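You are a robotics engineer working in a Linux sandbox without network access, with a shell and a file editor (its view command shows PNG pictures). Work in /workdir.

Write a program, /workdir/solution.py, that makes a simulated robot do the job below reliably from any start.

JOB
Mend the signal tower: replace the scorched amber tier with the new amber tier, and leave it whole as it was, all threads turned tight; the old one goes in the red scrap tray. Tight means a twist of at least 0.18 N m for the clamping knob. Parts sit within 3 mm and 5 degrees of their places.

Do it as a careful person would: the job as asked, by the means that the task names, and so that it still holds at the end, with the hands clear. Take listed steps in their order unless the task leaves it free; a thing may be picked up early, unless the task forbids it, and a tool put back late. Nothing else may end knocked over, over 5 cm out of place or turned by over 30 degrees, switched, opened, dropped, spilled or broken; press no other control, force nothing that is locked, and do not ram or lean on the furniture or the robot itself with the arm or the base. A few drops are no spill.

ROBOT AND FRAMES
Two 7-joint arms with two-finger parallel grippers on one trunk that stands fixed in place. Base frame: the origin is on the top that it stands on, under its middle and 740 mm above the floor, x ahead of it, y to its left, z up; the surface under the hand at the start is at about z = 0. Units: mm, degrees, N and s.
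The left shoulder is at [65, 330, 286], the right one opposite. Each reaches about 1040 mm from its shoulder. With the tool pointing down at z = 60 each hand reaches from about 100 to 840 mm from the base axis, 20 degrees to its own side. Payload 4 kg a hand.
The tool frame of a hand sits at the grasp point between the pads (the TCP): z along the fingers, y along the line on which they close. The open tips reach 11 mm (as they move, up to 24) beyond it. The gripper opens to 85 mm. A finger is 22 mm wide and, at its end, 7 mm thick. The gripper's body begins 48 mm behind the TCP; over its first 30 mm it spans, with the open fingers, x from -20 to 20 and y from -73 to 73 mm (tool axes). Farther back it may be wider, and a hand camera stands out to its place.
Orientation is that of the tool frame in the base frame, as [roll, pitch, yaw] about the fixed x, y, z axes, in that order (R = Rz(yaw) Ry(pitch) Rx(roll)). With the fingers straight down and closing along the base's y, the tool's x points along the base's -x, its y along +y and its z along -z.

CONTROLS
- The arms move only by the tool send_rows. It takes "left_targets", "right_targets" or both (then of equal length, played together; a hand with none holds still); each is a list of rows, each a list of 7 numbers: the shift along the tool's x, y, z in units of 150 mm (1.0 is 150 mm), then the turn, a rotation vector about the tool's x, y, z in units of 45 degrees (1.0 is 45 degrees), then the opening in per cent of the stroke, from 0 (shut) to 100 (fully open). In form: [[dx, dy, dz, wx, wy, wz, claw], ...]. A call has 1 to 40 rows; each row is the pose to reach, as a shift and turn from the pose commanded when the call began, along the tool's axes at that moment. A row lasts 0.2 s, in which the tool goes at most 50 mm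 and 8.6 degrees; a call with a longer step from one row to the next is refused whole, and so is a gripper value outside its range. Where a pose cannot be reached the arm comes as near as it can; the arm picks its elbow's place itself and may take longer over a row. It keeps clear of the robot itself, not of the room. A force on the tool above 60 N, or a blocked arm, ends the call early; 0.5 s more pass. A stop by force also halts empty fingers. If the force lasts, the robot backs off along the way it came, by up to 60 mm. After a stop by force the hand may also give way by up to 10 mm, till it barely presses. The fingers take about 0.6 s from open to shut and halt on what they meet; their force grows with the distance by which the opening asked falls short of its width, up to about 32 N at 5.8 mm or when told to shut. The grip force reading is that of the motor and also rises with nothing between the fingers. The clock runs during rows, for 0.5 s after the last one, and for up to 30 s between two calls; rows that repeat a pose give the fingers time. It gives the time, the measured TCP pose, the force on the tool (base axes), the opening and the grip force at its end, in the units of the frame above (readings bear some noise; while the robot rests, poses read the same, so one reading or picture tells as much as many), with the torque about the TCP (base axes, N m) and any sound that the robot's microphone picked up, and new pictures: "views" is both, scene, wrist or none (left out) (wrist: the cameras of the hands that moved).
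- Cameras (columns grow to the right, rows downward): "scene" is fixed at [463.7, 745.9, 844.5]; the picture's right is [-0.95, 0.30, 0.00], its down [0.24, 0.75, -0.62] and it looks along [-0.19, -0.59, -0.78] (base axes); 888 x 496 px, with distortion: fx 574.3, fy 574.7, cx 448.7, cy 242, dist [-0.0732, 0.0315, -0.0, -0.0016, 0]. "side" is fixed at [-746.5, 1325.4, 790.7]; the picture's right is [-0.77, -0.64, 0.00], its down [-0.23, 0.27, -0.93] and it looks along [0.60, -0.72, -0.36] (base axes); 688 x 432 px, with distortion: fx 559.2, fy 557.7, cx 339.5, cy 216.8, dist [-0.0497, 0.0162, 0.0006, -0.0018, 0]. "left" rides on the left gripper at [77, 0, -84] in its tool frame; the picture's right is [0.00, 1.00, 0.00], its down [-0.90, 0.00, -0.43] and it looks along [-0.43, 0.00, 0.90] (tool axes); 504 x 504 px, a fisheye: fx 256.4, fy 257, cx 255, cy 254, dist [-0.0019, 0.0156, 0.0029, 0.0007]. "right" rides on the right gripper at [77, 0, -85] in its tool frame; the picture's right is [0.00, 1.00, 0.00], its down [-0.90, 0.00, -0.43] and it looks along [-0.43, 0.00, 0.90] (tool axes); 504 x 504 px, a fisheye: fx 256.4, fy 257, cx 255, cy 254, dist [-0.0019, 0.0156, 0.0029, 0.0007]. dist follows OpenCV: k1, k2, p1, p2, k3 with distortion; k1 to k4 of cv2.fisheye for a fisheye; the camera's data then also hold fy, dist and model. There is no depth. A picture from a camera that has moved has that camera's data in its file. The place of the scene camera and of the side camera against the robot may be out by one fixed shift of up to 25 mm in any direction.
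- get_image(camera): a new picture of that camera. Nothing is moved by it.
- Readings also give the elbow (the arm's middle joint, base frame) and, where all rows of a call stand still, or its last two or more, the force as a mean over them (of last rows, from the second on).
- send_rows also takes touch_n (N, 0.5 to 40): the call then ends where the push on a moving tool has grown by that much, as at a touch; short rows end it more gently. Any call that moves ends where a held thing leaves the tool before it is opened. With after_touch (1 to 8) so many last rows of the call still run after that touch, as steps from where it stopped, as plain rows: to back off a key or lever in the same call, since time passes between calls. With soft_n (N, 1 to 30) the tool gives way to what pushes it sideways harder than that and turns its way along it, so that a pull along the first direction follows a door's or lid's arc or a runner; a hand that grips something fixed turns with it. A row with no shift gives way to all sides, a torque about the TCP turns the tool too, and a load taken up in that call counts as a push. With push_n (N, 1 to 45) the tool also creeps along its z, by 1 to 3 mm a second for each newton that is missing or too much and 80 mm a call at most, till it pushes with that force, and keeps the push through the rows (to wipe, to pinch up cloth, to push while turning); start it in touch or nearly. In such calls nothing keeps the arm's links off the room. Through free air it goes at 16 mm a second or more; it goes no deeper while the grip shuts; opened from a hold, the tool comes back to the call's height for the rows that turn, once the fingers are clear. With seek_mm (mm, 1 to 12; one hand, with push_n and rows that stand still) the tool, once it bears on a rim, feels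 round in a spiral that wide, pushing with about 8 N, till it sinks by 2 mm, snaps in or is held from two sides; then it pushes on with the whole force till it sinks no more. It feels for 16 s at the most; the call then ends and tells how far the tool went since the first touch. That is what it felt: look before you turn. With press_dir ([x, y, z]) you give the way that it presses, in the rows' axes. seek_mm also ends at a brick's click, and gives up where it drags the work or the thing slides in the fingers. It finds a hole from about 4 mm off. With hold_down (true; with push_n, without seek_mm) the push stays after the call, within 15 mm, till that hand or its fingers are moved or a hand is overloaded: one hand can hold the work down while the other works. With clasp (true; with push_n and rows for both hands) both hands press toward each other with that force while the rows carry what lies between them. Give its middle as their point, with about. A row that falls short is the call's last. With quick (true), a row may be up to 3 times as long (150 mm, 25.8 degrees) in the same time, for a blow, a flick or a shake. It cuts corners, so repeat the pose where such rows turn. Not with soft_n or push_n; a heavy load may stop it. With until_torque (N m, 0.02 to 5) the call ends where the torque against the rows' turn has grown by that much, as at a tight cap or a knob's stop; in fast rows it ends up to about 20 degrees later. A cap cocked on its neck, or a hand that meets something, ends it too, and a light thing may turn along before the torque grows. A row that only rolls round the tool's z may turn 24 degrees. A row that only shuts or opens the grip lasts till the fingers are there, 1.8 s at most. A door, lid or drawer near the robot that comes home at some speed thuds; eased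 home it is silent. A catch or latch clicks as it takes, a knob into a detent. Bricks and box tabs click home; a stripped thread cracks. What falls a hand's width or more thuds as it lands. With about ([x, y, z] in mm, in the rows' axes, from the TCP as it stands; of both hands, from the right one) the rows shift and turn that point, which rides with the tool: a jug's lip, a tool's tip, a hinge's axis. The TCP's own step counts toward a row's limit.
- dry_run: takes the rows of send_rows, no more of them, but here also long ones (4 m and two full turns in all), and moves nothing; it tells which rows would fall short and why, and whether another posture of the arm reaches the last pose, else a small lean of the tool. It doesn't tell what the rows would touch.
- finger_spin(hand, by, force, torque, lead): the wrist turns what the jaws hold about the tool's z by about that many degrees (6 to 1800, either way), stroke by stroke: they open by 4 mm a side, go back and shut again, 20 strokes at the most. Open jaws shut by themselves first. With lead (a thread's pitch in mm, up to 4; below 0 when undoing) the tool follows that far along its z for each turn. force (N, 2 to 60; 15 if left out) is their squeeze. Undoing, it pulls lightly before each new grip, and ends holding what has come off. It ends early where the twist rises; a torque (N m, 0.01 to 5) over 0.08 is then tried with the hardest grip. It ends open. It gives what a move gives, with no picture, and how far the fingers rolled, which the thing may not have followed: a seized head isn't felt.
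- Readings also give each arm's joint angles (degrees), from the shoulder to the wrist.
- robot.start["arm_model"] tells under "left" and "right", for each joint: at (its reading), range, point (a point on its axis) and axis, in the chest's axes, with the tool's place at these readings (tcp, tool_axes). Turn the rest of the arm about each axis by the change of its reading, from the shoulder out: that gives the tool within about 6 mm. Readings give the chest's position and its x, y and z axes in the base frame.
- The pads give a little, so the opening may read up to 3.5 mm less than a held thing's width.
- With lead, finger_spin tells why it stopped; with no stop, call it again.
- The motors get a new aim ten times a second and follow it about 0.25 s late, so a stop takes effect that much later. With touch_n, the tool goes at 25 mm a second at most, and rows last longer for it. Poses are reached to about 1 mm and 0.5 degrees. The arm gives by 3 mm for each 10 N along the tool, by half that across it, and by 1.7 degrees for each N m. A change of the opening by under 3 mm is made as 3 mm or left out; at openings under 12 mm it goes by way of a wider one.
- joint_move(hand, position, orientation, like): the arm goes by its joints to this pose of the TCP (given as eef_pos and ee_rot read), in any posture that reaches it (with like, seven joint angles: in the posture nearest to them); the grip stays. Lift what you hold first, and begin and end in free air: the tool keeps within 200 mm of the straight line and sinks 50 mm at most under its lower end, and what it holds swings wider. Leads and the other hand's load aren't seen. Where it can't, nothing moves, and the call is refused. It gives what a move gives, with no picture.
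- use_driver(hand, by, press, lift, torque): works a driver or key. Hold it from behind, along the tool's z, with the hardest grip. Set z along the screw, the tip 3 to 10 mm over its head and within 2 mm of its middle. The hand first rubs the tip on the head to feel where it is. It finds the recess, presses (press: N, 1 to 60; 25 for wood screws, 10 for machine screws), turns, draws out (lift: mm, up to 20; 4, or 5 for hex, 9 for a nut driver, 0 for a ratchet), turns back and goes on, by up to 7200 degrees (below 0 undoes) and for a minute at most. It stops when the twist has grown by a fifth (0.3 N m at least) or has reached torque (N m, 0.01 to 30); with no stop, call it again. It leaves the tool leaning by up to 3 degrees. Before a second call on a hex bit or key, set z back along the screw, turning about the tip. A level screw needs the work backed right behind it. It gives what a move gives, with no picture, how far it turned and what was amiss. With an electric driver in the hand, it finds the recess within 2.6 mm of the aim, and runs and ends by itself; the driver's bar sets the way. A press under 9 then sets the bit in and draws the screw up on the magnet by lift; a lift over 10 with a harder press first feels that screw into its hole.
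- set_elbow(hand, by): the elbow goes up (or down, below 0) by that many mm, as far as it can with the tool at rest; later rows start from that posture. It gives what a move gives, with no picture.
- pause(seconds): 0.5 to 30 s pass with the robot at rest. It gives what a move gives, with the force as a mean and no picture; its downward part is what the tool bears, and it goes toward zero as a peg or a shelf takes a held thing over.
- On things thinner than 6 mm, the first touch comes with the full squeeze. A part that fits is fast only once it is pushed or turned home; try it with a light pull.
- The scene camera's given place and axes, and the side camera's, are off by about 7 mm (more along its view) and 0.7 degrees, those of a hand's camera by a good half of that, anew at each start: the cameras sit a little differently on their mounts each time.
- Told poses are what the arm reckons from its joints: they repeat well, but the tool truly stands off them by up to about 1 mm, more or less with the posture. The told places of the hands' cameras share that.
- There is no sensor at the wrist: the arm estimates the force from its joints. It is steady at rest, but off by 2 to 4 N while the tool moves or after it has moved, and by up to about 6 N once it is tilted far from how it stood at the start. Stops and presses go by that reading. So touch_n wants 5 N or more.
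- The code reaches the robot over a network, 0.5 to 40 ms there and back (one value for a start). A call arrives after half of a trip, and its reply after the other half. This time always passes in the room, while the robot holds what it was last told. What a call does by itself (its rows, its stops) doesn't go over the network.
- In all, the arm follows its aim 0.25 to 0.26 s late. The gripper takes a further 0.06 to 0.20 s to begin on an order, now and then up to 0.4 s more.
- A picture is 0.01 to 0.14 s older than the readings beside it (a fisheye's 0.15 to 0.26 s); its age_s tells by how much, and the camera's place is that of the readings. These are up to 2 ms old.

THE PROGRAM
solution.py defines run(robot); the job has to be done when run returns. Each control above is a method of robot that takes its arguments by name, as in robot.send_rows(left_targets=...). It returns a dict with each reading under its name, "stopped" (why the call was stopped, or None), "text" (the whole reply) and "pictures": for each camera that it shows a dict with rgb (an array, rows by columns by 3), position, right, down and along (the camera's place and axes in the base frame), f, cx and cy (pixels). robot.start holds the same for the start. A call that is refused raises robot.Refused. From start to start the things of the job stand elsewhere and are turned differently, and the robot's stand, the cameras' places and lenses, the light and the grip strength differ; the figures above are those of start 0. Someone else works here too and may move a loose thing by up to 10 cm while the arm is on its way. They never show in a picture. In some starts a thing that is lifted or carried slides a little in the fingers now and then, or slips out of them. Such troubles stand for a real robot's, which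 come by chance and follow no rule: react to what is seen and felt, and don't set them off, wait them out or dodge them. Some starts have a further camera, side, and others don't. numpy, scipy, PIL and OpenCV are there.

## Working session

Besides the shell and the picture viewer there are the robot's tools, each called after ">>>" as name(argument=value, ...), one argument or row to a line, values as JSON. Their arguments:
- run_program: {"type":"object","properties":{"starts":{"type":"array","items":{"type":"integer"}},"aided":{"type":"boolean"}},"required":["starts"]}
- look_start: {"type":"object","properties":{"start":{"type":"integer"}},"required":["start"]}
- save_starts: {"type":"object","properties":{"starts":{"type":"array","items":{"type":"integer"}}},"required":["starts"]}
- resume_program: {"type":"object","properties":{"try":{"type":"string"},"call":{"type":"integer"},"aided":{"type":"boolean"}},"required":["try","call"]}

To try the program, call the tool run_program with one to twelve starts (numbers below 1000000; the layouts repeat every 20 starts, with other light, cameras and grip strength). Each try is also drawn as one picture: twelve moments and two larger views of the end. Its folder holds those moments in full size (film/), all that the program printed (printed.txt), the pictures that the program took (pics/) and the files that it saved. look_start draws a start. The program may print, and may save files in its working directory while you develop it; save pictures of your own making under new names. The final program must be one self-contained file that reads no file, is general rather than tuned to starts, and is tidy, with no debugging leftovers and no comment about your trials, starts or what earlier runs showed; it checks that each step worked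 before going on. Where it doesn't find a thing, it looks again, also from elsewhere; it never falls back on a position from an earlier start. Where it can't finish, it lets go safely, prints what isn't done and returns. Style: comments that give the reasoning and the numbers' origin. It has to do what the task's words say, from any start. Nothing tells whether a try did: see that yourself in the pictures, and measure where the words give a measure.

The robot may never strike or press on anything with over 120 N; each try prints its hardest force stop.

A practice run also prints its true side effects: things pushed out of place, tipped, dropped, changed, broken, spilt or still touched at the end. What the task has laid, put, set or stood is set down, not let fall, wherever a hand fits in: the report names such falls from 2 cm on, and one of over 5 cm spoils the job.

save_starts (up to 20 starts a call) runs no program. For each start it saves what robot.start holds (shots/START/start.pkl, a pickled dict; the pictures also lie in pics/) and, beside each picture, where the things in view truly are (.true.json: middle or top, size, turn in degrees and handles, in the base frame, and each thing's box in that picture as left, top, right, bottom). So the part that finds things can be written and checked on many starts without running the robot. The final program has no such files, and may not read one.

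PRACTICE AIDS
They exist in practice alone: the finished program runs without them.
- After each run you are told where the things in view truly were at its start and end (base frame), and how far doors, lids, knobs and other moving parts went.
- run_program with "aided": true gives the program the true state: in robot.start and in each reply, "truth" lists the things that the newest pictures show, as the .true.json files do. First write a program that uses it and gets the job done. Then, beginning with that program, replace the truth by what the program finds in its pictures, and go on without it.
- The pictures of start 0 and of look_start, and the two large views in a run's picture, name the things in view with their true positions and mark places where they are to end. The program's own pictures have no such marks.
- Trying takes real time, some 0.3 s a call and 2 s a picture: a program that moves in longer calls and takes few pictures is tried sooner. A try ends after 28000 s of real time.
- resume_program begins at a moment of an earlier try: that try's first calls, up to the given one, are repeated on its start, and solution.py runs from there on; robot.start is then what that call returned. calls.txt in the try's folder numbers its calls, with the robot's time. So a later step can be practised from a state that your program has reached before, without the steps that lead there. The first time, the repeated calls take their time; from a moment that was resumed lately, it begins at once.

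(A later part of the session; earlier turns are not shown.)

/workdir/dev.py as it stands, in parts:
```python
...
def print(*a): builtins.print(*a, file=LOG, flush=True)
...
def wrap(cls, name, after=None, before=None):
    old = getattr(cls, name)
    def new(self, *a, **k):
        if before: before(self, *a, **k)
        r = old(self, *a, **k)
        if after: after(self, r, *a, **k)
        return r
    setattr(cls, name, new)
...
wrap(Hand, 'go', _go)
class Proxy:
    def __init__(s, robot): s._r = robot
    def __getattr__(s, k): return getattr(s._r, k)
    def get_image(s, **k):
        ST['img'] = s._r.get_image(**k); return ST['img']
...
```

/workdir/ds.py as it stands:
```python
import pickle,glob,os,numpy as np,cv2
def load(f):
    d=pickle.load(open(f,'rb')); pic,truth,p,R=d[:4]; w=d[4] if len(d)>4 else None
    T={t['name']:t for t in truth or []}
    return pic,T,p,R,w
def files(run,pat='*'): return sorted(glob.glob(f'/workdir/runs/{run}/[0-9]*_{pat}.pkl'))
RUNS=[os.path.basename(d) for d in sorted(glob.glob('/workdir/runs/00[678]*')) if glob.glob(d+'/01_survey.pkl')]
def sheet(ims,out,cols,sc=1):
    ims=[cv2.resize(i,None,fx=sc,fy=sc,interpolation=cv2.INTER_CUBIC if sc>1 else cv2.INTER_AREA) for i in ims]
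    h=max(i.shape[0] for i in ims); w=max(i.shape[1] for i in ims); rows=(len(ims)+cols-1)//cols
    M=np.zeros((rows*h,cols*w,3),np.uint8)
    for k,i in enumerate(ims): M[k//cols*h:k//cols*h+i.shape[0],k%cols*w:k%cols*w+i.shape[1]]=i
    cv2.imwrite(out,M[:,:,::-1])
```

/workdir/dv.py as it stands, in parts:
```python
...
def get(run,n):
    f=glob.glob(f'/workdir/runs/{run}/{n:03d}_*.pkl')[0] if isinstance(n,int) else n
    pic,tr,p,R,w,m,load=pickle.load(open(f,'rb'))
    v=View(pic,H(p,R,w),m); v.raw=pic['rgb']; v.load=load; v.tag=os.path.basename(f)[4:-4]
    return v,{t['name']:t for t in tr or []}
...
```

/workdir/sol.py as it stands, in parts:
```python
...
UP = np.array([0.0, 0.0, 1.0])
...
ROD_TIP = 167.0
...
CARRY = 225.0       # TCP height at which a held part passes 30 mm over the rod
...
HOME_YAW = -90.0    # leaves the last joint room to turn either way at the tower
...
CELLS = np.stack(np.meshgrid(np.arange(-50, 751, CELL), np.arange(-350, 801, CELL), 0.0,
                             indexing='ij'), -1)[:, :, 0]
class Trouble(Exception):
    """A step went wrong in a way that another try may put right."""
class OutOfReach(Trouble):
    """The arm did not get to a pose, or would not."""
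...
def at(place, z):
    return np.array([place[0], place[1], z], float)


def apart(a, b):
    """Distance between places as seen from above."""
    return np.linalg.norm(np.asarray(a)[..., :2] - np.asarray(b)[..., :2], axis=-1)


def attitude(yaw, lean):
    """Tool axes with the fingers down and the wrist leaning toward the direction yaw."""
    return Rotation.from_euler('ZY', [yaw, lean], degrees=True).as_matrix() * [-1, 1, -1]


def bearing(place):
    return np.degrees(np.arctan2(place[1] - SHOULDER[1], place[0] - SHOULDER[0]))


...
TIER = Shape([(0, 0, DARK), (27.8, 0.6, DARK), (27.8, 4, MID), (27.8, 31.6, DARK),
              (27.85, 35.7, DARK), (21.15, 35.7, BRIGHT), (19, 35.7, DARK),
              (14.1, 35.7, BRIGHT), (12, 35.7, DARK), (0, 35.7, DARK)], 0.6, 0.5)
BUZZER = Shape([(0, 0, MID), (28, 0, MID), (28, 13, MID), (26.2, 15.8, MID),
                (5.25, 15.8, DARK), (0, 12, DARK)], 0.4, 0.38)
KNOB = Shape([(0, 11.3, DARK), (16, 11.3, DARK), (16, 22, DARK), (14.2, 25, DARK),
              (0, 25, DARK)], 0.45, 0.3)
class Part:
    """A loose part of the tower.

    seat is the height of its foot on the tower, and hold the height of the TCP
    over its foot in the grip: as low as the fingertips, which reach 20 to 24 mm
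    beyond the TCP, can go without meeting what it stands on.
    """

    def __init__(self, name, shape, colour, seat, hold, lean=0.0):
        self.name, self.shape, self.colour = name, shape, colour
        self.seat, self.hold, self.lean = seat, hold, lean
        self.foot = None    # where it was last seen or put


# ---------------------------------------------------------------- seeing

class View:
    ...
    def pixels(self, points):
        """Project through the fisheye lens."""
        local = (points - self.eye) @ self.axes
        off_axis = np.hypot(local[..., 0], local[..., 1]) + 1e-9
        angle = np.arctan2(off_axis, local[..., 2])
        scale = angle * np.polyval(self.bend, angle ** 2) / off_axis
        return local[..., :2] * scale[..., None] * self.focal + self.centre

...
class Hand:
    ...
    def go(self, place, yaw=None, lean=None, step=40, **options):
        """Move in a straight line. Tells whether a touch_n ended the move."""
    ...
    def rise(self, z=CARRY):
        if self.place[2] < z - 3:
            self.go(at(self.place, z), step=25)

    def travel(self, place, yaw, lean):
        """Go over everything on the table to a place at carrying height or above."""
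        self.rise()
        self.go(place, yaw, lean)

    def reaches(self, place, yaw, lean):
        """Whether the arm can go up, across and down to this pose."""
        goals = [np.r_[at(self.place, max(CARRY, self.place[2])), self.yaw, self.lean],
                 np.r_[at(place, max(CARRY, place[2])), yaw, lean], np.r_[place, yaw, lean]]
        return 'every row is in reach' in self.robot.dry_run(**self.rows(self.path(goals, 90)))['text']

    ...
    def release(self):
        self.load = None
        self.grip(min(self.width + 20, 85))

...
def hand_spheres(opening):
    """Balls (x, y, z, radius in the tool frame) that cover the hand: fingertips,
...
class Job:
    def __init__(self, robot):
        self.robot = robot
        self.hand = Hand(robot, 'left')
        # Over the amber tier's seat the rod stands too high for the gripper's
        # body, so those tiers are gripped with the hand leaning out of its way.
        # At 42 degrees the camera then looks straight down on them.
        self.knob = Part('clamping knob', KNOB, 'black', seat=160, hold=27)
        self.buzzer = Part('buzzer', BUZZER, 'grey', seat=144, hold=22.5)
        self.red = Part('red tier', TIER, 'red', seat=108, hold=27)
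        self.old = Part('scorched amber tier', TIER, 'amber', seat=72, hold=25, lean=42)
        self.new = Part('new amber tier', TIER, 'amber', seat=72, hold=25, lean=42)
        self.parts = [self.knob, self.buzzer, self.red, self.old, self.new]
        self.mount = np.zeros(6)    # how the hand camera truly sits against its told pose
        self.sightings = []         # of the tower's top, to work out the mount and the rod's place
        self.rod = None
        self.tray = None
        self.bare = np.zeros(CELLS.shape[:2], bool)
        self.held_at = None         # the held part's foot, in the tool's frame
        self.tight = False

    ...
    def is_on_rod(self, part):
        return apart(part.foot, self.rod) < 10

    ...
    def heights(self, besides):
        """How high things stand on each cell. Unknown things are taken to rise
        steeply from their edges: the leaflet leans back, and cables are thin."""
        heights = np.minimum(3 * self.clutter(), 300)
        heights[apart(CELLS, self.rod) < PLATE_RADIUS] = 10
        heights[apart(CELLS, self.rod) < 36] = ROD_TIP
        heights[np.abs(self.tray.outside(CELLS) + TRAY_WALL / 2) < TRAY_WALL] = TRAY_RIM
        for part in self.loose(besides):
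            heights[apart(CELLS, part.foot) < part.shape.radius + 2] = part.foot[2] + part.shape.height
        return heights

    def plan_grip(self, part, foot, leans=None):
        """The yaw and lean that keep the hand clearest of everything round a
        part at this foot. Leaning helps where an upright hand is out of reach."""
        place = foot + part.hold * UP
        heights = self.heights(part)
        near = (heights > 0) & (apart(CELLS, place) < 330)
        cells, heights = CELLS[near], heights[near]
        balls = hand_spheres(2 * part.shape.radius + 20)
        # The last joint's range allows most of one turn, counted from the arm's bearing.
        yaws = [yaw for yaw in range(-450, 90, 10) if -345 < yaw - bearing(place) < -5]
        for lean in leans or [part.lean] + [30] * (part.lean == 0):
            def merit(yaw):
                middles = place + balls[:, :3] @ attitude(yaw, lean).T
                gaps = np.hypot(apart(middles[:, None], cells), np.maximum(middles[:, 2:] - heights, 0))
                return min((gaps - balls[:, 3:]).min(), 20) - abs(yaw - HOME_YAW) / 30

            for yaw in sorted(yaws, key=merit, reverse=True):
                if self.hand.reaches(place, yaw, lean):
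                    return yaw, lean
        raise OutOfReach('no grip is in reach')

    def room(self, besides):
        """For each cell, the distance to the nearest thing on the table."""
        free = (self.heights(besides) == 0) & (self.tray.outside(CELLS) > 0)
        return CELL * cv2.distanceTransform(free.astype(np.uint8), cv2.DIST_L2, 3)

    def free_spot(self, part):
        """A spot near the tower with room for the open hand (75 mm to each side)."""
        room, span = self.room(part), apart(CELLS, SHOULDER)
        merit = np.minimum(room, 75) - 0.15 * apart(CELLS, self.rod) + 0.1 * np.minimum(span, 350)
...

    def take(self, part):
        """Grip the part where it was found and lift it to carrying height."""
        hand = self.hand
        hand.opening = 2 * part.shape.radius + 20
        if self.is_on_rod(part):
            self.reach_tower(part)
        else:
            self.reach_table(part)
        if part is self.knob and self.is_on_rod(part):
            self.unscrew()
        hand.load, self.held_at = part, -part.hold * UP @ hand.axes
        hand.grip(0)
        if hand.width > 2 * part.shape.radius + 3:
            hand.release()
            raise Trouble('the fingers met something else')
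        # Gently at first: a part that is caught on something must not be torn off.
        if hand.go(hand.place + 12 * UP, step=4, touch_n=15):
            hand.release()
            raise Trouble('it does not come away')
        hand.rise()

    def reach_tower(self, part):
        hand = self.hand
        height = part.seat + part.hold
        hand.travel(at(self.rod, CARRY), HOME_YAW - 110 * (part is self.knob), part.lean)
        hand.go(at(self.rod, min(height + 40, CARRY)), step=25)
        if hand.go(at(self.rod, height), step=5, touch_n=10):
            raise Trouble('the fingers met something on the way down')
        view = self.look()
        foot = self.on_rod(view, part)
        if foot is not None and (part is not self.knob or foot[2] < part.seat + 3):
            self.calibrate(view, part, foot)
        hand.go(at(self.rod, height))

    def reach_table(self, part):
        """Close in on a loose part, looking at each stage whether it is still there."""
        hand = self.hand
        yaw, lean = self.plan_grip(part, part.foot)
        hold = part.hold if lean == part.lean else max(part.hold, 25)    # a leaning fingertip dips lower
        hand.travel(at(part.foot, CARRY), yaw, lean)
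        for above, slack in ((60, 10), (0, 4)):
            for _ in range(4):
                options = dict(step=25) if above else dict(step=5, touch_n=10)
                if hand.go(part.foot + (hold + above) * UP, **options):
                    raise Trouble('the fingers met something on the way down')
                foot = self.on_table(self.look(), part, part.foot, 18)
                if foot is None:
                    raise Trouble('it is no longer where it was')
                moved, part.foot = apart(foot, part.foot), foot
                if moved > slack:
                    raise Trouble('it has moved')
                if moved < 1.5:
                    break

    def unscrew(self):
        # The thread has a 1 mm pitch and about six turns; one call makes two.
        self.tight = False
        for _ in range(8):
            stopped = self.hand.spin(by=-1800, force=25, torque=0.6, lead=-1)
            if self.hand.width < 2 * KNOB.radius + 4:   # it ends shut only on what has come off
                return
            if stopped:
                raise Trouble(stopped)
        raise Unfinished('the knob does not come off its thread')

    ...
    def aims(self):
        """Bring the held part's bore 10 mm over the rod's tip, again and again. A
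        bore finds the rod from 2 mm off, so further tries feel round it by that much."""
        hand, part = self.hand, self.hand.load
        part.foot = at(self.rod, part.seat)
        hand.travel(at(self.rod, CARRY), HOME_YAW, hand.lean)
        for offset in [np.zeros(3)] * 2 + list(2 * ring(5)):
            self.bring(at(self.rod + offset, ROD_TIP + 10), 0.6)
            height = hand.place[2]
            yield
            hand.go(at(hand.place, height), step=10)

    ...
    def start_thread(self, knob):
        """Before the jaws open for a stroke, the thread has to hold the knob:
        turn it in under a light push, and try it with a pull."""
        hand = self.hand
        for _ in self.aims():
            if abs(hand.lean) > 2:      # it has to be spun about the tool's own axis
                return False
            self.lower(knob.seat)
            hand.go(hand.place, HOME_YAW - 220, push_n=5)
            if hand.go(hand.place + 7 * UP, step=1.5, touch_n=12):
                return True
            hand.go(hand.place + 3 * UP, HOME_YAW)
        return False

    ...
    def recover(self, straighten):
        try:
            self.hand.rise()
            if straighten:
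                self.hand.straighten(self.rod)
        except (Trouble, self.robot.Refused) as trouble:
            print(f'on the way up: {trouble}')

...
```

```bash
cd /workdir
sed -n 10,32p runs/013_start30002/log.txt | cut -c1-200; echo; grep -n -A24 "INJECT drop clamp" runs/013_start30010/log.txt | cut -c1-220;  sed -n 10,26p runs/013_start30011/log.txt | cut -c1-200
```

```text
[42s #8] found clamping knob [365.  181.1 161.1] err [-0.   1.1  1.6]
   cal clampi [365.2 181.  160. ] err [0.2 1.  0.5] mount [3.96, -0.68, -1.98, 0.07, 0.22, 0.03] rod [365.  180.8]
   spin 126.5 [364.9 180.3 189.8] 47.2 -870.0 None -49.40349067090558
   spin 197.7 [364.7 180.2 192.5] 47.2 -730.0 None -39.09022576423915
   spin 267.5 [364.2 180.  199.2] 31.6 -720.0 it has come off its thread and is still held -39.19057461916112
INJECT drop clamping knob [363.3 180.5 229.4]
clamping knob: it is not between the fingers
[276s #10] found clamping knob [364.9 181.  166.4] err [-0.1  1.   0.9]
   spin 297.4 [364.3 180.1 187.4] 46.0 -16.0 the twist at the wrist rose to the torque asked for -184.70069812673862
clamping knob: the twist at the wrist rose to the torque asked for
[302s #12] found clamping knob [365.2 181.3 166.7] err [0.2 1.3 1.2]
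   spin 324.0 [365.2 180.  187.5] 46.0 -8.0 the twist at the wrist rose to the torque asked for -185.0
clamping knob: the twist at the wrist rose to the torque asked for
[329s #14] found clamping knob [365.1 181.2 166.8] err [0.1 1.2 1.3]
   spin 350.5 [364.9 179.9 186.8] 46.0 -11.0 the twist at the wrist rose to the torque asked for -181.00034906549595
clamping knob: the twist at the wrist rose to the torque asked for
[356s #16] found clamping knob [365.  180.9 166.7] err [-0.   0.9  1.2]
   spin 377.1 [365.2 180.1 187.1] 46.0 -11.0 the twist at the wrist rose to the torque asked for -181.10069813311853
clamping knob: the twist at the wrist rose to the torque asked for
[382s #18] found clamping knob [365.  181.1 166.6] err [0.  1.1 1.1]
   spin 403.6 [365.4 180.1 187.1] 46.0 -11.0 the twist at the wrist rose to the torque asked for -181.80034906709093
clamping knob: the twist at the wrist rose to the torque asked for
[409s #20] found clamping knob [364.8 181.4 167. ] err [-0.2  1.4  1.5]

116:INJECT drop clamping knob [365.  179.7 225.4]
117-clamping knob: it is not between the fingers
118-[568s #68] found clamping knob [364.5 180.4 166.3] err [-0.5  0.4  0.8]
119-   spin 589.2 [364.2 180.  187.1] 46.0 -10.0 the twist at the wrist rose to the torque asked for -184.40034906709093
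120-clamping knob: the twist at the wrist rose to the torque asked for
121-[594s #70] found clamping knob [364.5 180.  166. ] err [-0.5  0.   0.5]
122-   spin 615.7 [364.3 180.2 187.6] 46.0 -17.0 the twist at the wrist rose to the torque asked for -181.29999999999998
123-clamping knob: the twist at the wrist rose to the torque asked for
124-[621s #72] found clamping knob [364.5 180.  165.9] err [-0.5  0.   0.4]
125-   spin 641.7 [364.4 180.2 186.5] 46.0 -11.0 the twist at the wrist rose to the torque asked for -184.1
126-clamping knob: the twist at the wrist rose to the torque asked for
127-[647s #74] found clamping knob [364.7 180.1 166.1] err [-0.3  0.1  0.6]
128-   spin 668.1 [364.5 180.2 187.4] 46.0 -11.0 the twist at the wrist rose to the torque asked for -184.9
129-clamping knob: the twist at the wrist rose to the torque asked for
130-[673s #76] found clamping knob [364.6 180.1 166.2] err [-0.4  0.1  0.7]
131-   spin 694.6 [364.  180.  187.2] 46.0 -16.0 the twist at the wrist rose to the torque asked for -180.9
132-clamping knob: the twist at the wrist rose to the torque asked for
133-[700s #78] found clamping knob [364.5 180.1 165.9] err [-0.5  0.1  0.4]
134-   spin 721.0 [364.4 180.2 186.6] 46.0 -16.0 the twist at the wrist rose to the torque asked for -183.99930187326135
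135-clamping knob: the twist at the wrist rose to the torque asked for
136-[726s #80] found clamping knob [364.7 179.9 165.5] err [-0.3 -0.1  0. ]
137-   spin 747.3 [364.6 180.3 187.2] 46.8 -11.0 the twist at the wrist rose to the torque asked for -185.70104720499438
138-clamping knob: the twist at the wrist rose to the torque asked for
139-[752s #82] found clamping knob [364.8 180.2 165.9] err [-0.2  0.2  0.4]
140-   spin 773.2 [364.3 180.4 186.7] 46.0 -11.0 the twist at the wrist rose to the torque asked for -183.7
[54s #8] found clamping knob [365.  180.7 160.7] err [0.  0.7 1.2]
   cal clampi [363.2 180.7 159.3] err [-1.8  0.7 -0.2] mount [-0.84, 1.03, 0.24, -0.1, 0.1, -0.2] rod [364.  180.6]
   spin 139.7 [364.5 180.5 190.5] 47.3 -880.0 None -40.494763975040414
   spin 210.2 [364.4 180.2 192.8] 47.3 -720.0 None -40.40174537001315
   spin 277.9 [363.8 180.6 199.2] 32.0 -720.0 it has come off its thread and is still held -39.794763975040425
[281s #9] took clamping knob 32.0 [39.6, 9.7, 15.8, 112.5, -3.1, 58.2, -162.6]
INJECT drop clamping knob [363.4 180.4 224.5]
clamping knob: it is not between the fingers
[287s #10] found clamping knob [365.1 180.3 166.2] err [0.1 0.3 0.7]
   spin 336.7 [363.9 180.3 188. ] 47.3 -189.0 the twist at the wrist rose to the torque asked for -167.79877829867615
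clamping knob: the twist at the wrist rose to the torque asked for
[342s #12] found clamping knob [365.  180.2 166. ] err [-0.   0.2  0.5]
   spin 392.6 [365.7 180.8 188. ] 47.3 -172.0 the twist at the wrist rose to the torque asked for -167.3994764030852
clamping knob: the twist at the wrist rose to the torque asked for
[397s #14] found clamping knob [365.  180.  165.7] err [-0.   0.   0.2]
   spin 446.7 [363.3 180.2 187.4] 47.3 -189.0 the twist at the wrist rose to the torque asked for -168.19965093450404
clamping knob: the twist at the wrist rose to the torque asked for
```

```bash
cd /workdir; grep -n -A4 "INJECT drop clamp" runs/013_start30004/log.txt | cut -c1-220; tail -22 runs/013_start30004/log.txt | head -12 | cut -c1-200; echo; grep -n -A22 "INJECT drop new" runs/013_start30006/log.txt | cut -c1-220;  grep -n -A8 "INJECT drop sc" runs/013_start30006/log.txt | cut -c1-220
```

```text
17:INJECT drop clamping knob [385.3 109.7 223.9]
18-clamping knob: it is not between the fingers
19-   plan clampi [405.  40.   0.] (-110, 0.0)
20-[282s #11] found clamping knob [457.  294.5   0. ] err [-2.  -1.5 -0.5] TILT 180
21-   cal buzzer [364.7 179.6 144.1] err [-0.3 -0.4  0.1] mount [1.57, -1.82, 6.32, 0.14, 0.01, 0.29] rod [365.1 179.7]
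   plan clampi [457.3 296.2   0. ] (-10, 0.0)
clamping knob: it is no longer where it was
   plan clampi [457.3 296.2   0. ] (-10, 0.0)
[542s #66] found clamping knob [457.2 296.3   0. ] err [-1.8  0.3 -0.5] TILT 180
   plan clampi [457.2 296.3   0. ] (-10, 0.0)
clamping knob: it is no longer where it was
   plan clampi [453.8 297.1   0. ] (-10, 0.0)
[558s #70] found clamping knob [456.9 296.3   0. ] err [-2.1  0.3 -0.5] TILT 180
   plan clampi [456.9 296.3   0. ] (-10, 0.0)
clamping knob: it is no longer where it was
   plan clampi [453.8 296.8   0. ] (-10, 0.0)
[573s #74] found clamping knob [457.  296.5   0. ] err [-2.   0.5 -0.5] TILT 180

71:INJECT drop new amber tier [365.4 180.1 224.9]
72-new amber tier: it is not between the fingers
73-[424s #38] found new amber tier [359.2 270.6   0. ] err [ 0.2 -0.4  0. ]
74-   plan new am [359.2 270.6   0. ] (-130, 42)
75-   go {'step': 5, 'touch_n': 10} to [359.  270.8  25. ] at [360.2 274.7  85.3] F [-0.2, 2.3, -3.8] T [0.07, -0.36, -0.13] stopped in row 2 (left hand): the force on the too
76-new amber tier: the fingers met something on the way down
77-   plan new am [359.  270.8   0. ] (-40, 42)
78-[440s #40] found new amber tier [359.6 270.5   0. ] err [ 0.6 -0.5  0. ]
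79-   plan new am [359.6 270.5   0. ] (-130, 42)
80-   go {'step': 5, 'touch_n': 10} to [359.3 271.   25. ] at [360.6 274.5  83.8] F [-0.5, 2.1, -1.6] T [-0.14, -0.17, -0.26] stopped in row 2 (left hand): the force on the too
81-new amber tier: the fingers met something on the way down
82-   plan new am [359.3 271.    0. ] (-40, 42)
83-[455s #42] found new amber tier [359.7 270.5   0. ] err [ 0.7 -0.5  0. ]
84-   plan new am [359.7 270.5   0. ] (-130, 42)
85-   go {'step': 5, 'touch_n': 10} to [359.3 271.   25. ] at [359.9 274.7  84.8] F [0.6, 2.0, -2.1] T [-0.21, -0.14, -0.19] stopped in row 2 (left hand): the force on the too
86-new amber tier: the fingers met something on the way down
87-   plan new am [359.3 271.    0. ] (-40, 42)
88-[470s #44] found new amber tier [359.7 270.7   0. ] err [ 0.7 -0.3  0. ]
89-   plan new am [359.7 270.7   0. ] (-130, 42)
90-   go {'step': 5, 'touch_n': 10} to [359.3 270.8  25. ] at [361.7 274.   83.7] F [0.6, 2.0, -2.3] T [-0.06, -0.23, -0.05] stopped in row 2 (left hand): the force on the too
91-new amber tier: the fingers met something on the way down
92-   plan new am [359.3 270.8   0. ] (-130, 42)
93-[483s #46] found new amber tier [359.5 270.8   0. ] err [ 0.5 -0.2  0. ]
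52:INJECT drop scorched amber tier [365.  180.  224.6]
53-scorched amber tier: it is not between the fingers
54-   cal scorch [365.2 180.6  70.9] err [ 0.2 -0.4 -1.1] mount [-2.86, -0.81, -0.05, -0.44, 0.12, -0.05] rod [365.1 180.1]
55-[368s #28] found scorched amber tier [365.2 180.6  70.9] err [ 0.2 -0.4 -1.1]
56-   cal scorch [365.5 180.7  71.9] err [ 0.5 -0.3 -0.1] mount [-3.02, -0.62, -0.13, -0.37, 0.16, -0.04] rod [365.1 180.2]
57-[379s #29] took scorched amber tier 56.0 [53.6, 31.4, 6.7, 95.5, 23.4, 86.6, -145.6]
58-   stock [365. 370.] []
59-   plan scorch [365. 370.   4.] (-60, np.float64(42.0))
60-   stock [365. 370.] []
```

```bash
cd /workdir; grep -n -E "^[a-z].*: " runs/013_start30010/log.txt | cut -c1-220 | head -8; sed -n 24,62p runs/013_start30010/log.txt | cut -c1-200; cat > a.py <<'E'
from dv import *
for run in ('013_start30002','013_start30011'):
    for n in range(8,18):
        v,T=get(run,n); t=T.get('clamping knob'); print(run,n,v.tag,t and (t['centre'],t['yaw'],t['tilt'],t['foot_top_z']))
E
python3 a.py
```

```text
28:buzzer: it is not between the fingers
45:red tier: it is not between the fingers
46:on the way up: stopped in row 3 (left hand): the force on the tool passed its limit at 70 N (the readings are from after the stop); the commanded pose is now the measured one
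50:red tier: it is not between the fingers
117:clamping knob: it is not between the fingers
120:clamping knob: the twist at the wrist rose to the torque asked for
123:clamping knob: the twist at the wrist rose to the torque asked for
126:clamping knob: the twist at the wrist rose to the torque asked for
   cal buzzer [364.5 179.9 144.1] err [-0.5 -0.1  0.1] mount [-0.97, -2.76, 4.3, 0.03, 0.17, -0.02] rod [364.1 180.1]
[291s #14] found buzzer [364.5 179.9 144.1] err [-0.5 -0.1  0.1]
   cal buzzer [364.8 180.  143.8] err [-0.2 -0.  -0.2] mount [-1.4, -2.81, 4.2, 0.04, 0.3, -0.0] rod [364.2 180.2]
INJECT drop buzzer [364.7 180.5 196.7]
buzzer: it is not between the fingers
   cal buzzer [364.4 180.2 144.3] err [-0.6  0.2  0.3] mount [-1.38, -2.8, 4.2, 0.06, 0.28, -0.01] rod [364.2 180.2]
[306s #16] found buzzer [364.4 180.2 144.3] err [-0.6  0.2  0.3]
   cal buzzer [364.5 180.2 143.7] err [-0.5  0.2 -0.3] mount [-1.51, -2.72, 4.12, 0.09, 0.32, -0.0] rod [364.3 180.2]
[317s #17] took buzzer 55.5 [35.2, 9.7, 10.6, 112.2, -1.9, 58.3, -113.9]
   plan buzzer [365. -30.   0.] (-90, np.float64(0.0))
   stock [365. 370.] []
   hand [320s #18] [365.3 -30.1 202.4] err [-0.7 -1.1  0.4] rel [ -0.3  -0.3 -22.2] tilt 0.3 lean 0 w 54.0
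   hand [325s #19] [365.6 -30.8  55. ] err [-0.4 -0.8  0. ] rel [ -0.1  -0.1 -22.5] tilt 0.1 lean 0 w 54.0
   go {'step': 5, 'touch_n': 8} to [365.7 -30.7  12.5] at [365.4 -30.9  22. ] F [0.4, 1.5, 0.4] T [-0.01, 0.08, 0.05] stopped in row 14 (left hand): the force on the to
   hand [329s #20] [365.2 -30.9   0. ] err [0.2 0.1 0. ] rel [ -0.2   0.  -22. ] tilt -0.1 lean 0 w 54.0
   plan buzzer [365.2 -30.9   0. ] (-90, 0.0)
[335s #21] found buzzer [364.3 -29.7   0. ] err [-0.7  1.3  0. ]
   cal red ti [364.6 179.9 106.7] err [-0.4 -0.1 -1.3] mount [-1.42, -2.83, 4.1, 0.04, 0.27, -0.01] rod [364.3 180.2]
[338s #22] found red tier [364.6 179.9 106.7] err [-0.4 -0.1 -1.3]
   cal red ti [365.  179.6 108. ] err [-0.  -0.4 -0. ] mount [-1.74, -3.18, 4.11, -0.08, 0.4, 0.01] rod [364.4 180.2]
INJECT drop red tier [364.2 180.6 165. ]
red tier: it is not between the fingers
on the way up: stopped in row 3 (left hand): the force on the tool passed its limit at 70 N (the readings are from after the stop); the commanded pose is now the measured one
   cal red ti [363.7 180.3 106.9] err [-0.3 -0.7 -1.1] mount [-1.88, -3.33, 4.14, -0.16, 0.47, 0.02] rod [364.3 180.2]
[355s #24] found red tier [363.7 180.3 106.9] err [-0.3 -0.7 -1.1]
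   cal red ti [363.9 180.3 107.8] err [-0.1 -0.7 -0.2] mount [-1.71, -3.25, 4.1, -0.13, 0.4, 0.01] rod [364.3 180.2]
red tier: it is not between the fingers
   cal red ti [364.  180.1 106.8] err [-1.  -0.9 -1.2] mount [-1.77, -3.34, 4.11, -0.18, 0.43, 0.02] rod [364.3 180.2]
[367s #26] found red tier [364.  180.1 106.8] err [-1.  -0.9 -1.2]
   cal red ti [364.3 180.3 108.1] err [-0.7 -0.7  0.1] mount [-1.76, -3.34, 4.12, -0.18, 0.43, 0.02] rod [364.3 180.2]
[379s #27] took red tier 56.0 [35.6, 9.3, 11.2, 112.5, -2.2, 58.1, -113.4]
   plan red ti [520. 355.   0.] (-90, np.float64(0.0))
   stock [365. 370.] []
   hand [382s #28] [520.2 354.  198.9] err [-0.8 -0.  -0.1] rel [ -0.4   0.5 -25.8] tilt 0.2 lean 0 w 56.0
   hand [386s #29] [519.9 355.6  54.7] err [-0.1 -0.4  0.7] rel [ -0.1   0.4 -26.1] tilt 0.0 lean 0 w 56.0
   go {'step': 5, 'touch_n': 8} to [520.  355.2  16.1] at [520.4 355.3  26.6] F [-0.1, 0.5, 0.6] T [0.28, 0.01, 0.17] stopped in row 13 (left hand): the force on the to
   hand [390s #30] [520.2 355.6   0.7] err [-0.8 -0.4  0.7] rel [ -0.3   0.3 -25.9] tilt 0.3 lean 0 w 56.0
   plan red ti [520.2 355.6   0. ] (-90, 0.0)
[396s #31] found red tier [520.7 355.6   0. ] err [-0.3 -0.4  0. ]
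013_start30002 8 views ([365.0, 180.0, 172.0], -90.0, 0, [160.0, 185.0])
013_start30002 9 reach_tower ([365.0, 180.0, 172.0], -90.0, 0, [160.0, 185.0])
013_start30002 10 views ([365.0, 180.0, 178.0], 73.0, 0, [166.0, 191.0])
013_start30002 11 reach_tower ([365.0, 180.0, 178.0], 73.0, 0, [166.0, 191.0])
013_start30002 12 views ([365.0, 180.0, 178.0], 73.0, 0, [166.0, 191.0])
013_start30002 13 reach_tower ([365.0, 180.0, 178.0], 73.0, 0, [166.0, 191.0])
013_start30002 14 views ([365.0, 180.0, 178.0], 72.0, 0, [166.0, 191.0])
013_start30002 15 reach_tower ([365.0, 180.0, 178.0], 72.0, 0, [166.0, 191.0])
013_start30002 16 views ([365.0, 180.0, 178.0], 70.0, 0, [166.0, 191.0])
013_start30002 17 reach_tower ([365.0, 180.0, 178.0], 70.0, 0, [166.0, 191.0])
013_start30011 8 views ([365.0, 180.0, 172.0], -90.0, 0, [160.0, 185.0])
013_start30011 9 reach_tower ([365.0, 180.0, 172.0], -90.0, 0, [160.0, 185.0])
013_start30011 10 views ([365.0, 180.0, 178.0], 69.0, 0, [166.0, 191.0])
013_start30011 11 reach_tower ([365.0, 180.0, 178.0], 69.0, 0, [166.0, 191.0])
013_start30011 12 views ([365.0, 180.0, 178.0], 71.0, 0, [166.0, 191.0])
013_start30011 13 reach_tower ([365.0, 180.0, 178.0], 71.0, 0, [166.0, 191.0])
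013_start30011 14 views ([365.0, 180.0, 178.0], 71.0, 0, [166.0, 191.0])
013_start30011 15 reach_tower ([365.0, 180.0, 178.0], 71.0, 0, [166.0, 191.0])
013_start30011 16 views ([365.0, 180.0, 178.0], 70.0, 0, [166.0, 191.0])
013_start30011 17 reach_tower ([365.0, 180.0, 178.0], 70.0, 0, [166.0, 191.0])
```

```bash
cd /workdir; grep -A30 "INJECT aim" runs/013_start30001/log.txt | cut -c1-180 | head -16; grep -A12 "INJECT tilt knob" runs/013_start30000/log.txt | cut -c1-170;  grep -A6 "INJECT tilt new" runs/013_start3000[01]/log.txt -h| cut -c1-170
```

```text
INJECT aim 4
   hand [520s #66] [363.9 230.2 196.4] err [-0.1  0.2 -0.1] rel [ -0.2   0.6 -27. ] tilt 1.4 lean 0 w 31.7
   hand [522s #67] [368.5 229.5 177. ] err [-0.5 -0.5 -0.5] TILT 2 rel [ -0.1   0.  -27.6] tilt 1.2 lean 0 w 31.7
   go {'step': 5, 'touch_n': 8} to [368.6 229.5 177.6] at [368.2 229.6 193.8] F [0.7, 0.6, 2.6] T [-0.11, -0.01, 0.06] stopped in row 4 (left hand): the force on the too
   hand [525s #68] [368.4 230.5 167.1] err [-0.6  0.5  0.6] rel [  0.    1.  -26.7] tilt 1.8 lean 0 w 31.7
   go {'push_n': 5} to [368.4 229.5 193.8] at [368.3 229.7 193.9] F [0.2, 0.2, 6.3] T [-0.1, -0.01, 0.0] 
   hand [542s #69] [367.3 229.6 177.2] err [ 0.3 -0.4 -0.3] rel [ -0.3  -0.  -27.5] tilt 0.9 lean 0 w 31.7
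   hand [544s #70] [364.6 229.9 177.6] err [-0.4 -0.1  0.1] rel [  0.1   0.4 -27.1] tilt 1.5 lean 0 w 31.7
   go {'step': 5, 'touch_n': 8} to [364.5 229.5 177.1] at [364.8 229.7 193. ] F [1.2, 0.8, 1.0] T [-0.08, -0.02, -0.1] stopped in row 5 (left hand): the force on the too
   hand [546s #71] [364.5 230.5 165.8] err [-0.5  0.5  0.3] rel [ -0.3   0.7 -27.2] tilt 1.2 lean 0 w 31.7
   go {'push_n': 5} to [364.8 229.8 193. ] at [365.2 230.5 192.1] F [1.2, 7.4, 3.5] T [-0.2, -0.02, -0.01] 
   go {'step': 1.5, 'touch_n': 12} to [365.2 230.5 199.1] at [365.2 230.6 192.1] F [2.7, 2.9, 0.5] T [0.0, 0.14, -0.02] stopped in row 5 (left hand): the force on the too
   spin 620.1 [365.4 230.4 189.9] 47.4 850.0 None -440.2013962577303
   spin 680.5 [365.1 230.8 188.9] 47.4 720.0 None -440.2
   spin 732.0 [365.  230.4 188. ] 47.4 398.0 the twist at the wrist rose to the torque asked for -254.8958109567136
[741s #72] found clamping knob [364.4 230.4 161.3] err [-0.6  0.4  1.8]
INJECT tilt knob 8
   hand [512s #64] [364.6 229.  199.9] err [-0.4  1.   1.4] TILT 8 rel [ -0.6  -1.4 -24.9] tilt -5.2 lean 0 w 31.7
   hand [514s #65] [364.  228.8 176.6] err [ 0.  -0.2  0.1] TILT 3 rel [ -0.5  -1.2 -26.2] tilt -2.0 lean 5 w 31.7
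   hand [515s #66] [364.9 229.9 176.2] err [-0.1 -0.1 -0.3] TILT 3 rel [ -0.5  -0.9 -26.7] tilt -2.0 lean 5 w 31.7
   plan clampi [415.  95.   0.] (-100, np.float64(5.208716908197565))
   stock [365. 420.] []
   hand [519s #67] [414.6  94.2 198.5] err [-0.4  0.2 -0. ] TILT 3 rel [ -0.4  -0.5 -26.1] tilt -1.3 lean 5 w 31.7
   hand [522s #68] [415.   95.5  55.4] err [-0.   0.5  0.9] TILT 3 rel [ -0.7  -0.4 -25.7] tilt -1.8 lean 5 w 31.7
   go {'step': 5, 'touch_n': 8} to [415.7  95.9  15.7] at [415.4  96.2  27.1] F [-0.2, -0.2, 1.4] T [-0.12, -0.04, 0.04] stopped in row 14 (left hand): the force on the t
   hand [527s #69] [415.   96.2   1.4] err [0.  1.2 0.9] TILT 3 rel [ -0.4   0.1 -25.7] tilt -0.9 lean 5 w 31.7
   plan clampi [415.   96.2   0. ] (-110, 0.0)
[532s #70] found clamping knob [414.3  94.5   0. ] err [-0.7  0.5 -0.5]
   plan clampi [414.3  94.5   0. ] (-110, 0.0)
INJECT tilt new 10
   hand [401s #36] [363.9 226.9 199.6] err [-0.1 -3.1 -0.4] TILT 10 rel [  0.1  -3.6 -25.5] tilt -9.2 lean 42 w 54.0
   hand [403s #37] [364.3 229.5 177.6] err [ 0.3 -0.5 -0.4] rel [ -0.4  -0.5 -25.3] tilt -1.9 lean 51 w 54.0
   hand [405s #38] [364.3 229.8 177.4] err [ 0.3 -0.2 -0.6] rel [ -0.4  -0.2 -25.2] tilt -1.5 lean 51 w 54.0
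   go {'step': 5, 'touch_n': 8} to [364.7 230.   87.2] at [365.3 230.   97.7] F [1.3, 0.8, 3.5] T [-0.12, -0.07, 0.07] stopped in row 3 (left hand): the force on the too
   hand [412s #39] [364.9 229.9  72.3] err [-0.1 -0.1  0.3] rel [ -0.4   0.  -25.4] tilt -1.5 lean 51 w 54.0
   cal new am [364.9 230.5  71.4] err [-0.1 -0.5 -0.6] mount [-3.45, -3.01, 8.78, 0.04, -0.22, 0.3] rod [364.5 230.2]
--
INJECT tilt new -10
   hand [409s #36] [363.1 232.9 199.7] err [-0.9  0.9 -0.3] TILT 10 rel [ -0.5   2.7 -24.8] tilt 7.9 lean 42 w 54.1
   hand [412s #37] [364.2 230.9 178.1] err [-0.8 -0.1  0.1] TILT 2 rel [ -0.8   0.7 -25. ] tilt 2.3 lean 34 w 54.1
   hand [413s #38] [363.7 229.6 176.6] err [-0.3  0.6  0.6] TILT 2 rel [ -0.8   0.7 -24.5] tilt 1.9 lean 34 w 54.1
   go {'step': 5, 'touch_n': 8} to [364.5 228.9  86.5] at [364.2 229.3  97. ] F [0.6, 2.1, -1.3] T [-0.08, 0.03, 0.05] stopped in row 22 (left hand): the force on the to
   hand [420s #39] [363.6 229.9  73.2] err [-0.4 -0.1  0.2] rel [ -0.6   0.7 -24.5] tilt 1.3 lean 34 w 54.1
   cal new am [363.8 229.6  71. ] err [-0.2 -0.4 -1. ] mount [3.58, -0.58, -3.35, 0.13, 0.16, 0.07] rod [364.1 229.7]
```

```bash
cd /workdir; awk '$2>345 && $2<368' runs/013_start30010/calls.txt | tr '\n' ';'; ls runs/013_start30004/*.pkl | sed -n '62,70p'; ls runs/004_start0/*.pkl | tail -12; cat > a.py <<'E'
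from dv import *
import PIL.Image as I
ims=[]
for n in (66,67,68):
    v,T=get('013_start30004',n); t=T['clamping knob']; print(n,v.tag,t,v.tool)
    c=v.pixels(np.array(t['centre'])).astype(int); h=60
    ims.append(cv2.resize((255*(v.raw/255)**0.6).astype(np.uint8)[c[1]-h:c[1]+h,c[0]-h:c[0]+h],(480,480),interpolation=cv2.INTER_CUBIC))
I.fromarray(np.hstack(ims)).save('v/a.png')
for f in sorted(glob.glob('runs/004_start0/*.pkl')):
    d=pickle.load(open(f,'rb'))
    try: print(f[-20:],[ (t['centre'],t['tilt']) for t in d[1] if t['name']=='clamping knob'])
    except Exception as e: print(f,e)
E
python3 a.py | cut -c1-200 | tail -22
```

```text
110 346.0 s send_rows;111 347.4 s send_rows;112 348.1 s send_rows;113 349.6 s send_rows;114 350.7 s send_rows;115 351.8 s send_rows;116 352.9 s send_rows;117 353.6 s send_rows;118 354.6 s pause;119 354.6 s get_image;120 355.9 s send_rows;121 356.8 s send_rows;122 358.9 s send_rows;123 359.9 s pause;124 359.9 s get_image;125 360.7 s send_rows;126 362.3 s send_rows;127 363.7 s send_rows;128 365.0 s send_rows;129 366.2 s send_rows;130 367.2 s pause;131 367.2 s get_image;runs/013_start30004/062_views.pkl
runs/013_start30004/063_reach_table.pkl
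runs/013_start30004/064_views.pkl
runs/013_start30004/065_reach_table.pkl
runs/013_start30004/066_views.pkl
runs/013_start30004/067_reach_table.pkl
runs/013_start30004/068_reach_table.pkl
runs/013_start30004/069_reach_table.pkl
runs/013_start30004/070_views.pkl
runs/004_start0/buz1.pkl
runs/004_start0/buz2.pkl
runs/004_start0/knob_t.pkl
runs/004_start0/red0.pkl
runs/004_start0/red1.pkl
runs/004_start0/rod0.pkl
runs/004_start0/rod1.pkl
runs/004_start0/rod2.pkl
runs/004_start0/rod3.pkl
runs/004_start0/rod3d.pkl
runs/004_start0/rod3s.pkl
runs/004_start0/sc1.pkl
66 views {'name': 'clamping knob', 'centre': [459.0, 296.0, 13.0], 'size': [32.0, 32.0, 25.0], 'yaw': 45.0, 'tilt': 180, 'foot_top_z': [0.0, 25.0]} [457.  296.7 224.3]
67 reach_table {'name': 'clamping knob', 'centre': [459.0, 296.0, 13.0], 'size': [32.0, 32.0, 25.0], 'yaw': 45.0, 'tilt': 180, 'foot_top_z': [0.0, 25.0]} [456.3 296.4  86.9]
68 reach_table {'name': 'clamping knob', 'centre': [459.0, 296.0, 13.0], 'size': [32.0, 32.0, 25.0], 'yaw': 45.0, 'tilt': 180, 'foot_top_z': [0.0, 25.0]} [454.8 296.6  86.9]
/004_start0/buz0.pkl [([194.0, 284.0, 16.0], 90)]
/004_start0/buz1.pkl [([194.0, 284.0, 16.0], 90)]
/004_start0/buz2.pkl [([194.0, 284.0, 16.0], 90)]
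04_start0/knob_t.pkl [([194.0, 284.0, 16.0], 90)]
/004_start0/red0.pkl [([194.0, 284.0, 16.0], 90)]
/004_start0/red1.pkl [([194.0, 284.0, 16.0], 90)]
/004_start0/rod0.pkl [([194.0, 284.0, 16.0], 90)]
/004_start0/rod1.pkl [([194.0, 284.0, 16.0], 90)]
/004_start0/rod2.pkl [([194.0, 284.0, 16.0], 90)]
/004_start0/rod3.pkl [([194.0, 284.0, 16.0], 90)]
004_start0/rod3d.pkl [([194.0, 284.0, 16.0], 90)]
004_start0/rod3s.pkl [([194.0, 284.0, 16.0], 90)]
s/004_start0/sc1.pkl [([194.0, 284.0, 16.0], 90)]
```

View /workdir/v/a.png

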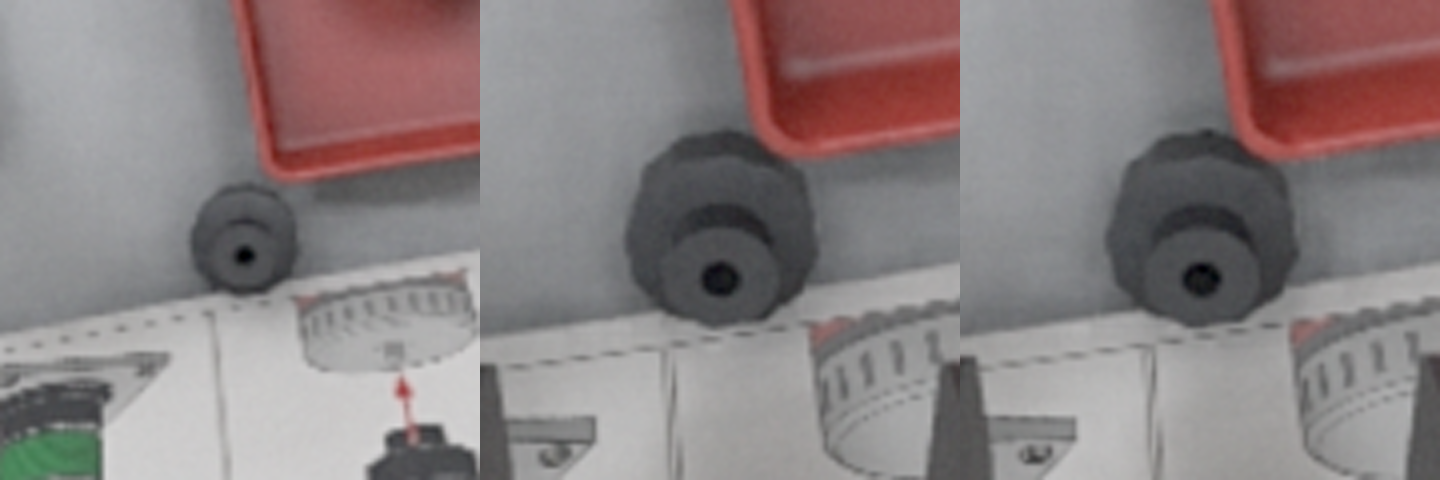

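```bash
cd /workdir; python3 - <<'E'
s=open('sol.py').read()
def rep(old,new):
    global s
    assert s.count(old)==1,(s.count(old),old)
    s=s.replace(old,new)
def between(a,b,new):
    global s
    i=s.index(a); j=s.index(b,i); s=s[:i]+new+s[j:]
between('    seat is the height of its foot','# ---------------------------------------------------------------- seeing','''    seat is the height of its foot on the tower, and hold the height of the TCP
    over its foot in the grip: as low as the fingertips, which reach 20 to 24 mm
    beyond the TCP, can go without meeting what it stands on. At the tower the
    hand has to lean by lean, give or take leeway.
    """

    def __init__(self, name, shape, colour, seat, hold, lean=0.0, leeway=45.0):
        self.name, self.shape, self.colour = name, shape, colour
        self.seat, self.hold, self.lean, self.leeway = seat, hold, lean, leeway
        self.foot = None    # where it was last seen or put


''')
between("        # Over the amber tier's seat","        self.parts = [",'''        # The knob is spun about the tool's own axis, so the hand has to be upright.
        self.knob = Part('clamping knob', KNOB, 'black', seat=160, hold=27, leeway=2)
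        self.buzzer = Part('buzzer', BUZZER, 'grey', seat=144, hold=22.5)
        self.red = Part('red tier', TIER, 'red', seat=108, hold=27)
        # Over the amber tier's seat the rod stands too high for the gripper's
        # body, so those tiers are gripped with the hand leaning out of its way.
        # At 42 degrees the camera then looks straight down on them.
        self.old = Part('scorched amber tier', TIER, 'amber', seat=72, hold=25, lean=42, leeway=15)
        self.new = Part('new amber tier', TIER, 'amber', seat=72, hold=25, lean=42, leeway=15)
''')
rep("""        self.held_at = None  ""","""        self.blocked = []           # place, yaw and lean of grips on which the hand met something
        self.held_at = None  """)
rep("""        heights[apart(CELLS, self.rod) < 36] = ROD_TIP
""","""        stacked = [part.seat + part.shape.height for part in self.parts if self.is_on_rod(part)]
        heights[apart(CELLS, self.rod) < 36] = max(stacked + [self.old.seat])
        heights[apart(CELLS, self.rod) < 8] = max(stacked + [ROD_TIP])
""")
between("    def plan_grip(","    def room(",'''    def plan_grip(self, part, foot, leans=None):
        """The yaw and lean that keep the hand clearest of everything round a
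        part at this foot. A lean that does not suit the tower costs a second
        grip, so it is used only where the proper one is hemmed in or out of reach."""
        place = foot + part.hold * UP
        heights = self.heights(part)
        near = (heights > 0) & (apart(CELLS, place) < 330)
        cells, heights = CELLS[near], heights[near]
        balls = hand_spheres(2 * part.shape.radius + 20)
        leans = leans or (part.lean, 0.0 if part.lean else 30.0)

        def merit(grip):
            middles = place + balls[:, :3] @ attitude(*grip).T
            gaps = np.hypot(apart(middles[:, None], cells), np.maximum(middles[:, 2:] - heights, 0))
            clearance = min((gaps - balls[:, 3:]).min(), 20)
            failed = sum(apart(place, other) < 20 and np.abs(np.subtract(grip, pose)).max() < 25
                         for other, pose in self.blocked)
            return (clearance + 3 * min(clearance, 0) - 50 * failed
                    - 25 * (grip[1] != leans[0]) - abs(grip[0] - HOME_YAW) / 30)

        # The last joint's range allows most of one turn, counted from the arm's bearing.
        grips = [(yaw, lean) for yaw in range(-450, 90, 10) for lean in leans
                 if -345 < yaw - bearing(place) < -5]
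        for grip in sorted(grips, key=merit, reverse=True):
            if self.hand.reaches(place, *grip):
                return grip
        raise OutOfReach('no grip is in reach')

''')
between("    def take(self","    def reach_tower(",'''    def take(self, part):
        """Grip the part where it was found and lift it to carrying height."""
        self.hand.opening = 2 * part.shape.radius + 20
        if self.is_on_rod(part):
            self.reach_tower(part)
        else:
            self.reach_table(part)
        threaded = part is self.knob and self.is_on_rod(part)
        # A knob that stands high may only be resting on the rod's tip.
        free = (not threaded or part.foot[2] > part.seat + 4) and self.lift(part)
        if threaded and not free:
            self.unscrew()
            free = self.lift(part)
        if not free:
            raise Trouble('it does not come away')
        self.hand.rise()

    def lift(self, part):
        """Grip the part and pull gently; one that is held fast is let go again."""
        hand = self.hand
        hand.load, self.held_at = part, -part.hold * UP @ hand.axes
        hand.grip(0)
        if hand.width > 2 * part.shape.radius + 3:
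            hand.release()
            raise Trouble('the fingers met something else')
        if hand.go(hand.place + 12 * UP, step=4, touch_n=15):
            hand.release()
        return hand.load is part

''')
rep("""        hold = part.hold if lean == part.lean else max(part.hold, 25)    # a leaning fingertip dips lower
        hand.travel(at(part.foot, CARRY), yaw, lean)
        for above, slack in ((60, 10), (0, 4)):
            for _ in range(4):
                options = dict(step=25) if above else dict(step=5, touch_n=10)
                if hand.go(part.foot + (hold + above) * UP, **options):
                    raise""","""        hold = max(part.hold, 25) if lean else part.hold    # a leaning fingertip dips lower
        hand.travel(at(part.foot, CARRY), yaw, lean)
        for above, slack in ((60, 10), (0, 4)):
            for _ in range(4):
                options = dict(step=25) if above else dict(step=5, touch_n=10)
                if hand.go(part.foot + (hold + above) * UP, **options):
                    self.blocked.append((part.foot, (yaw, lean)))
                    raise""")
rep("""            if self.hand.width < 2 * KNOB.radius + 4:   # it ends shut only on what has come off
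                return
            if stopped:
                raise Trouble(stopped)
""","""            # It ends shut only on what has come off; after any other stop, a pull will tell.
            if stopped or self.hand.width < 2 * KNOB.radius + 4:
                return
""")
rep("""            height = hand.place[2]
""","""            if abs(hand.lean - part.lean) > part.leeway:
                return
            height = hand.place[2]
""")
rep("""            if abs(hand.lean) > 2:      # it has to be spun about the tool's own axis
                return False
""","")
rep("""        try:
            self.hand.rise()
            if straighten:""","""        try:
            # Fingers that have lost their load may have shut on the rod.
            if not self.hand.load and self.hand.opening == 0:
                self.hand.release()
            self.hand.rise()
            if straighten:""")
open('sol.py','w').write(s)
d=open('dev.py').read()
d=d.replace("class Proxy:","""def _note(h, reply):
    if h.load and reply[h.side + '_gripper_width'] < 2 * h.load.shape.radius - 10: print('   LOST', h.load.name, 'from', h.place, 'at', reply['left_eef_pos'], reply['left_gripper_width'], reply['left_contact_force'], reply['text'][-300:].replace('\\n', ' '))
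wrap(Hand, 'note', before=_note)
class Proxy:""")
open('dev.py','w').write(d)
E
sed -n '/def is_on_rod/,/+3p/p' sol.py | head -3
```

```text
    def is_on_rod(self, part):
        return apart(part.foot, self.rod) < 10
```

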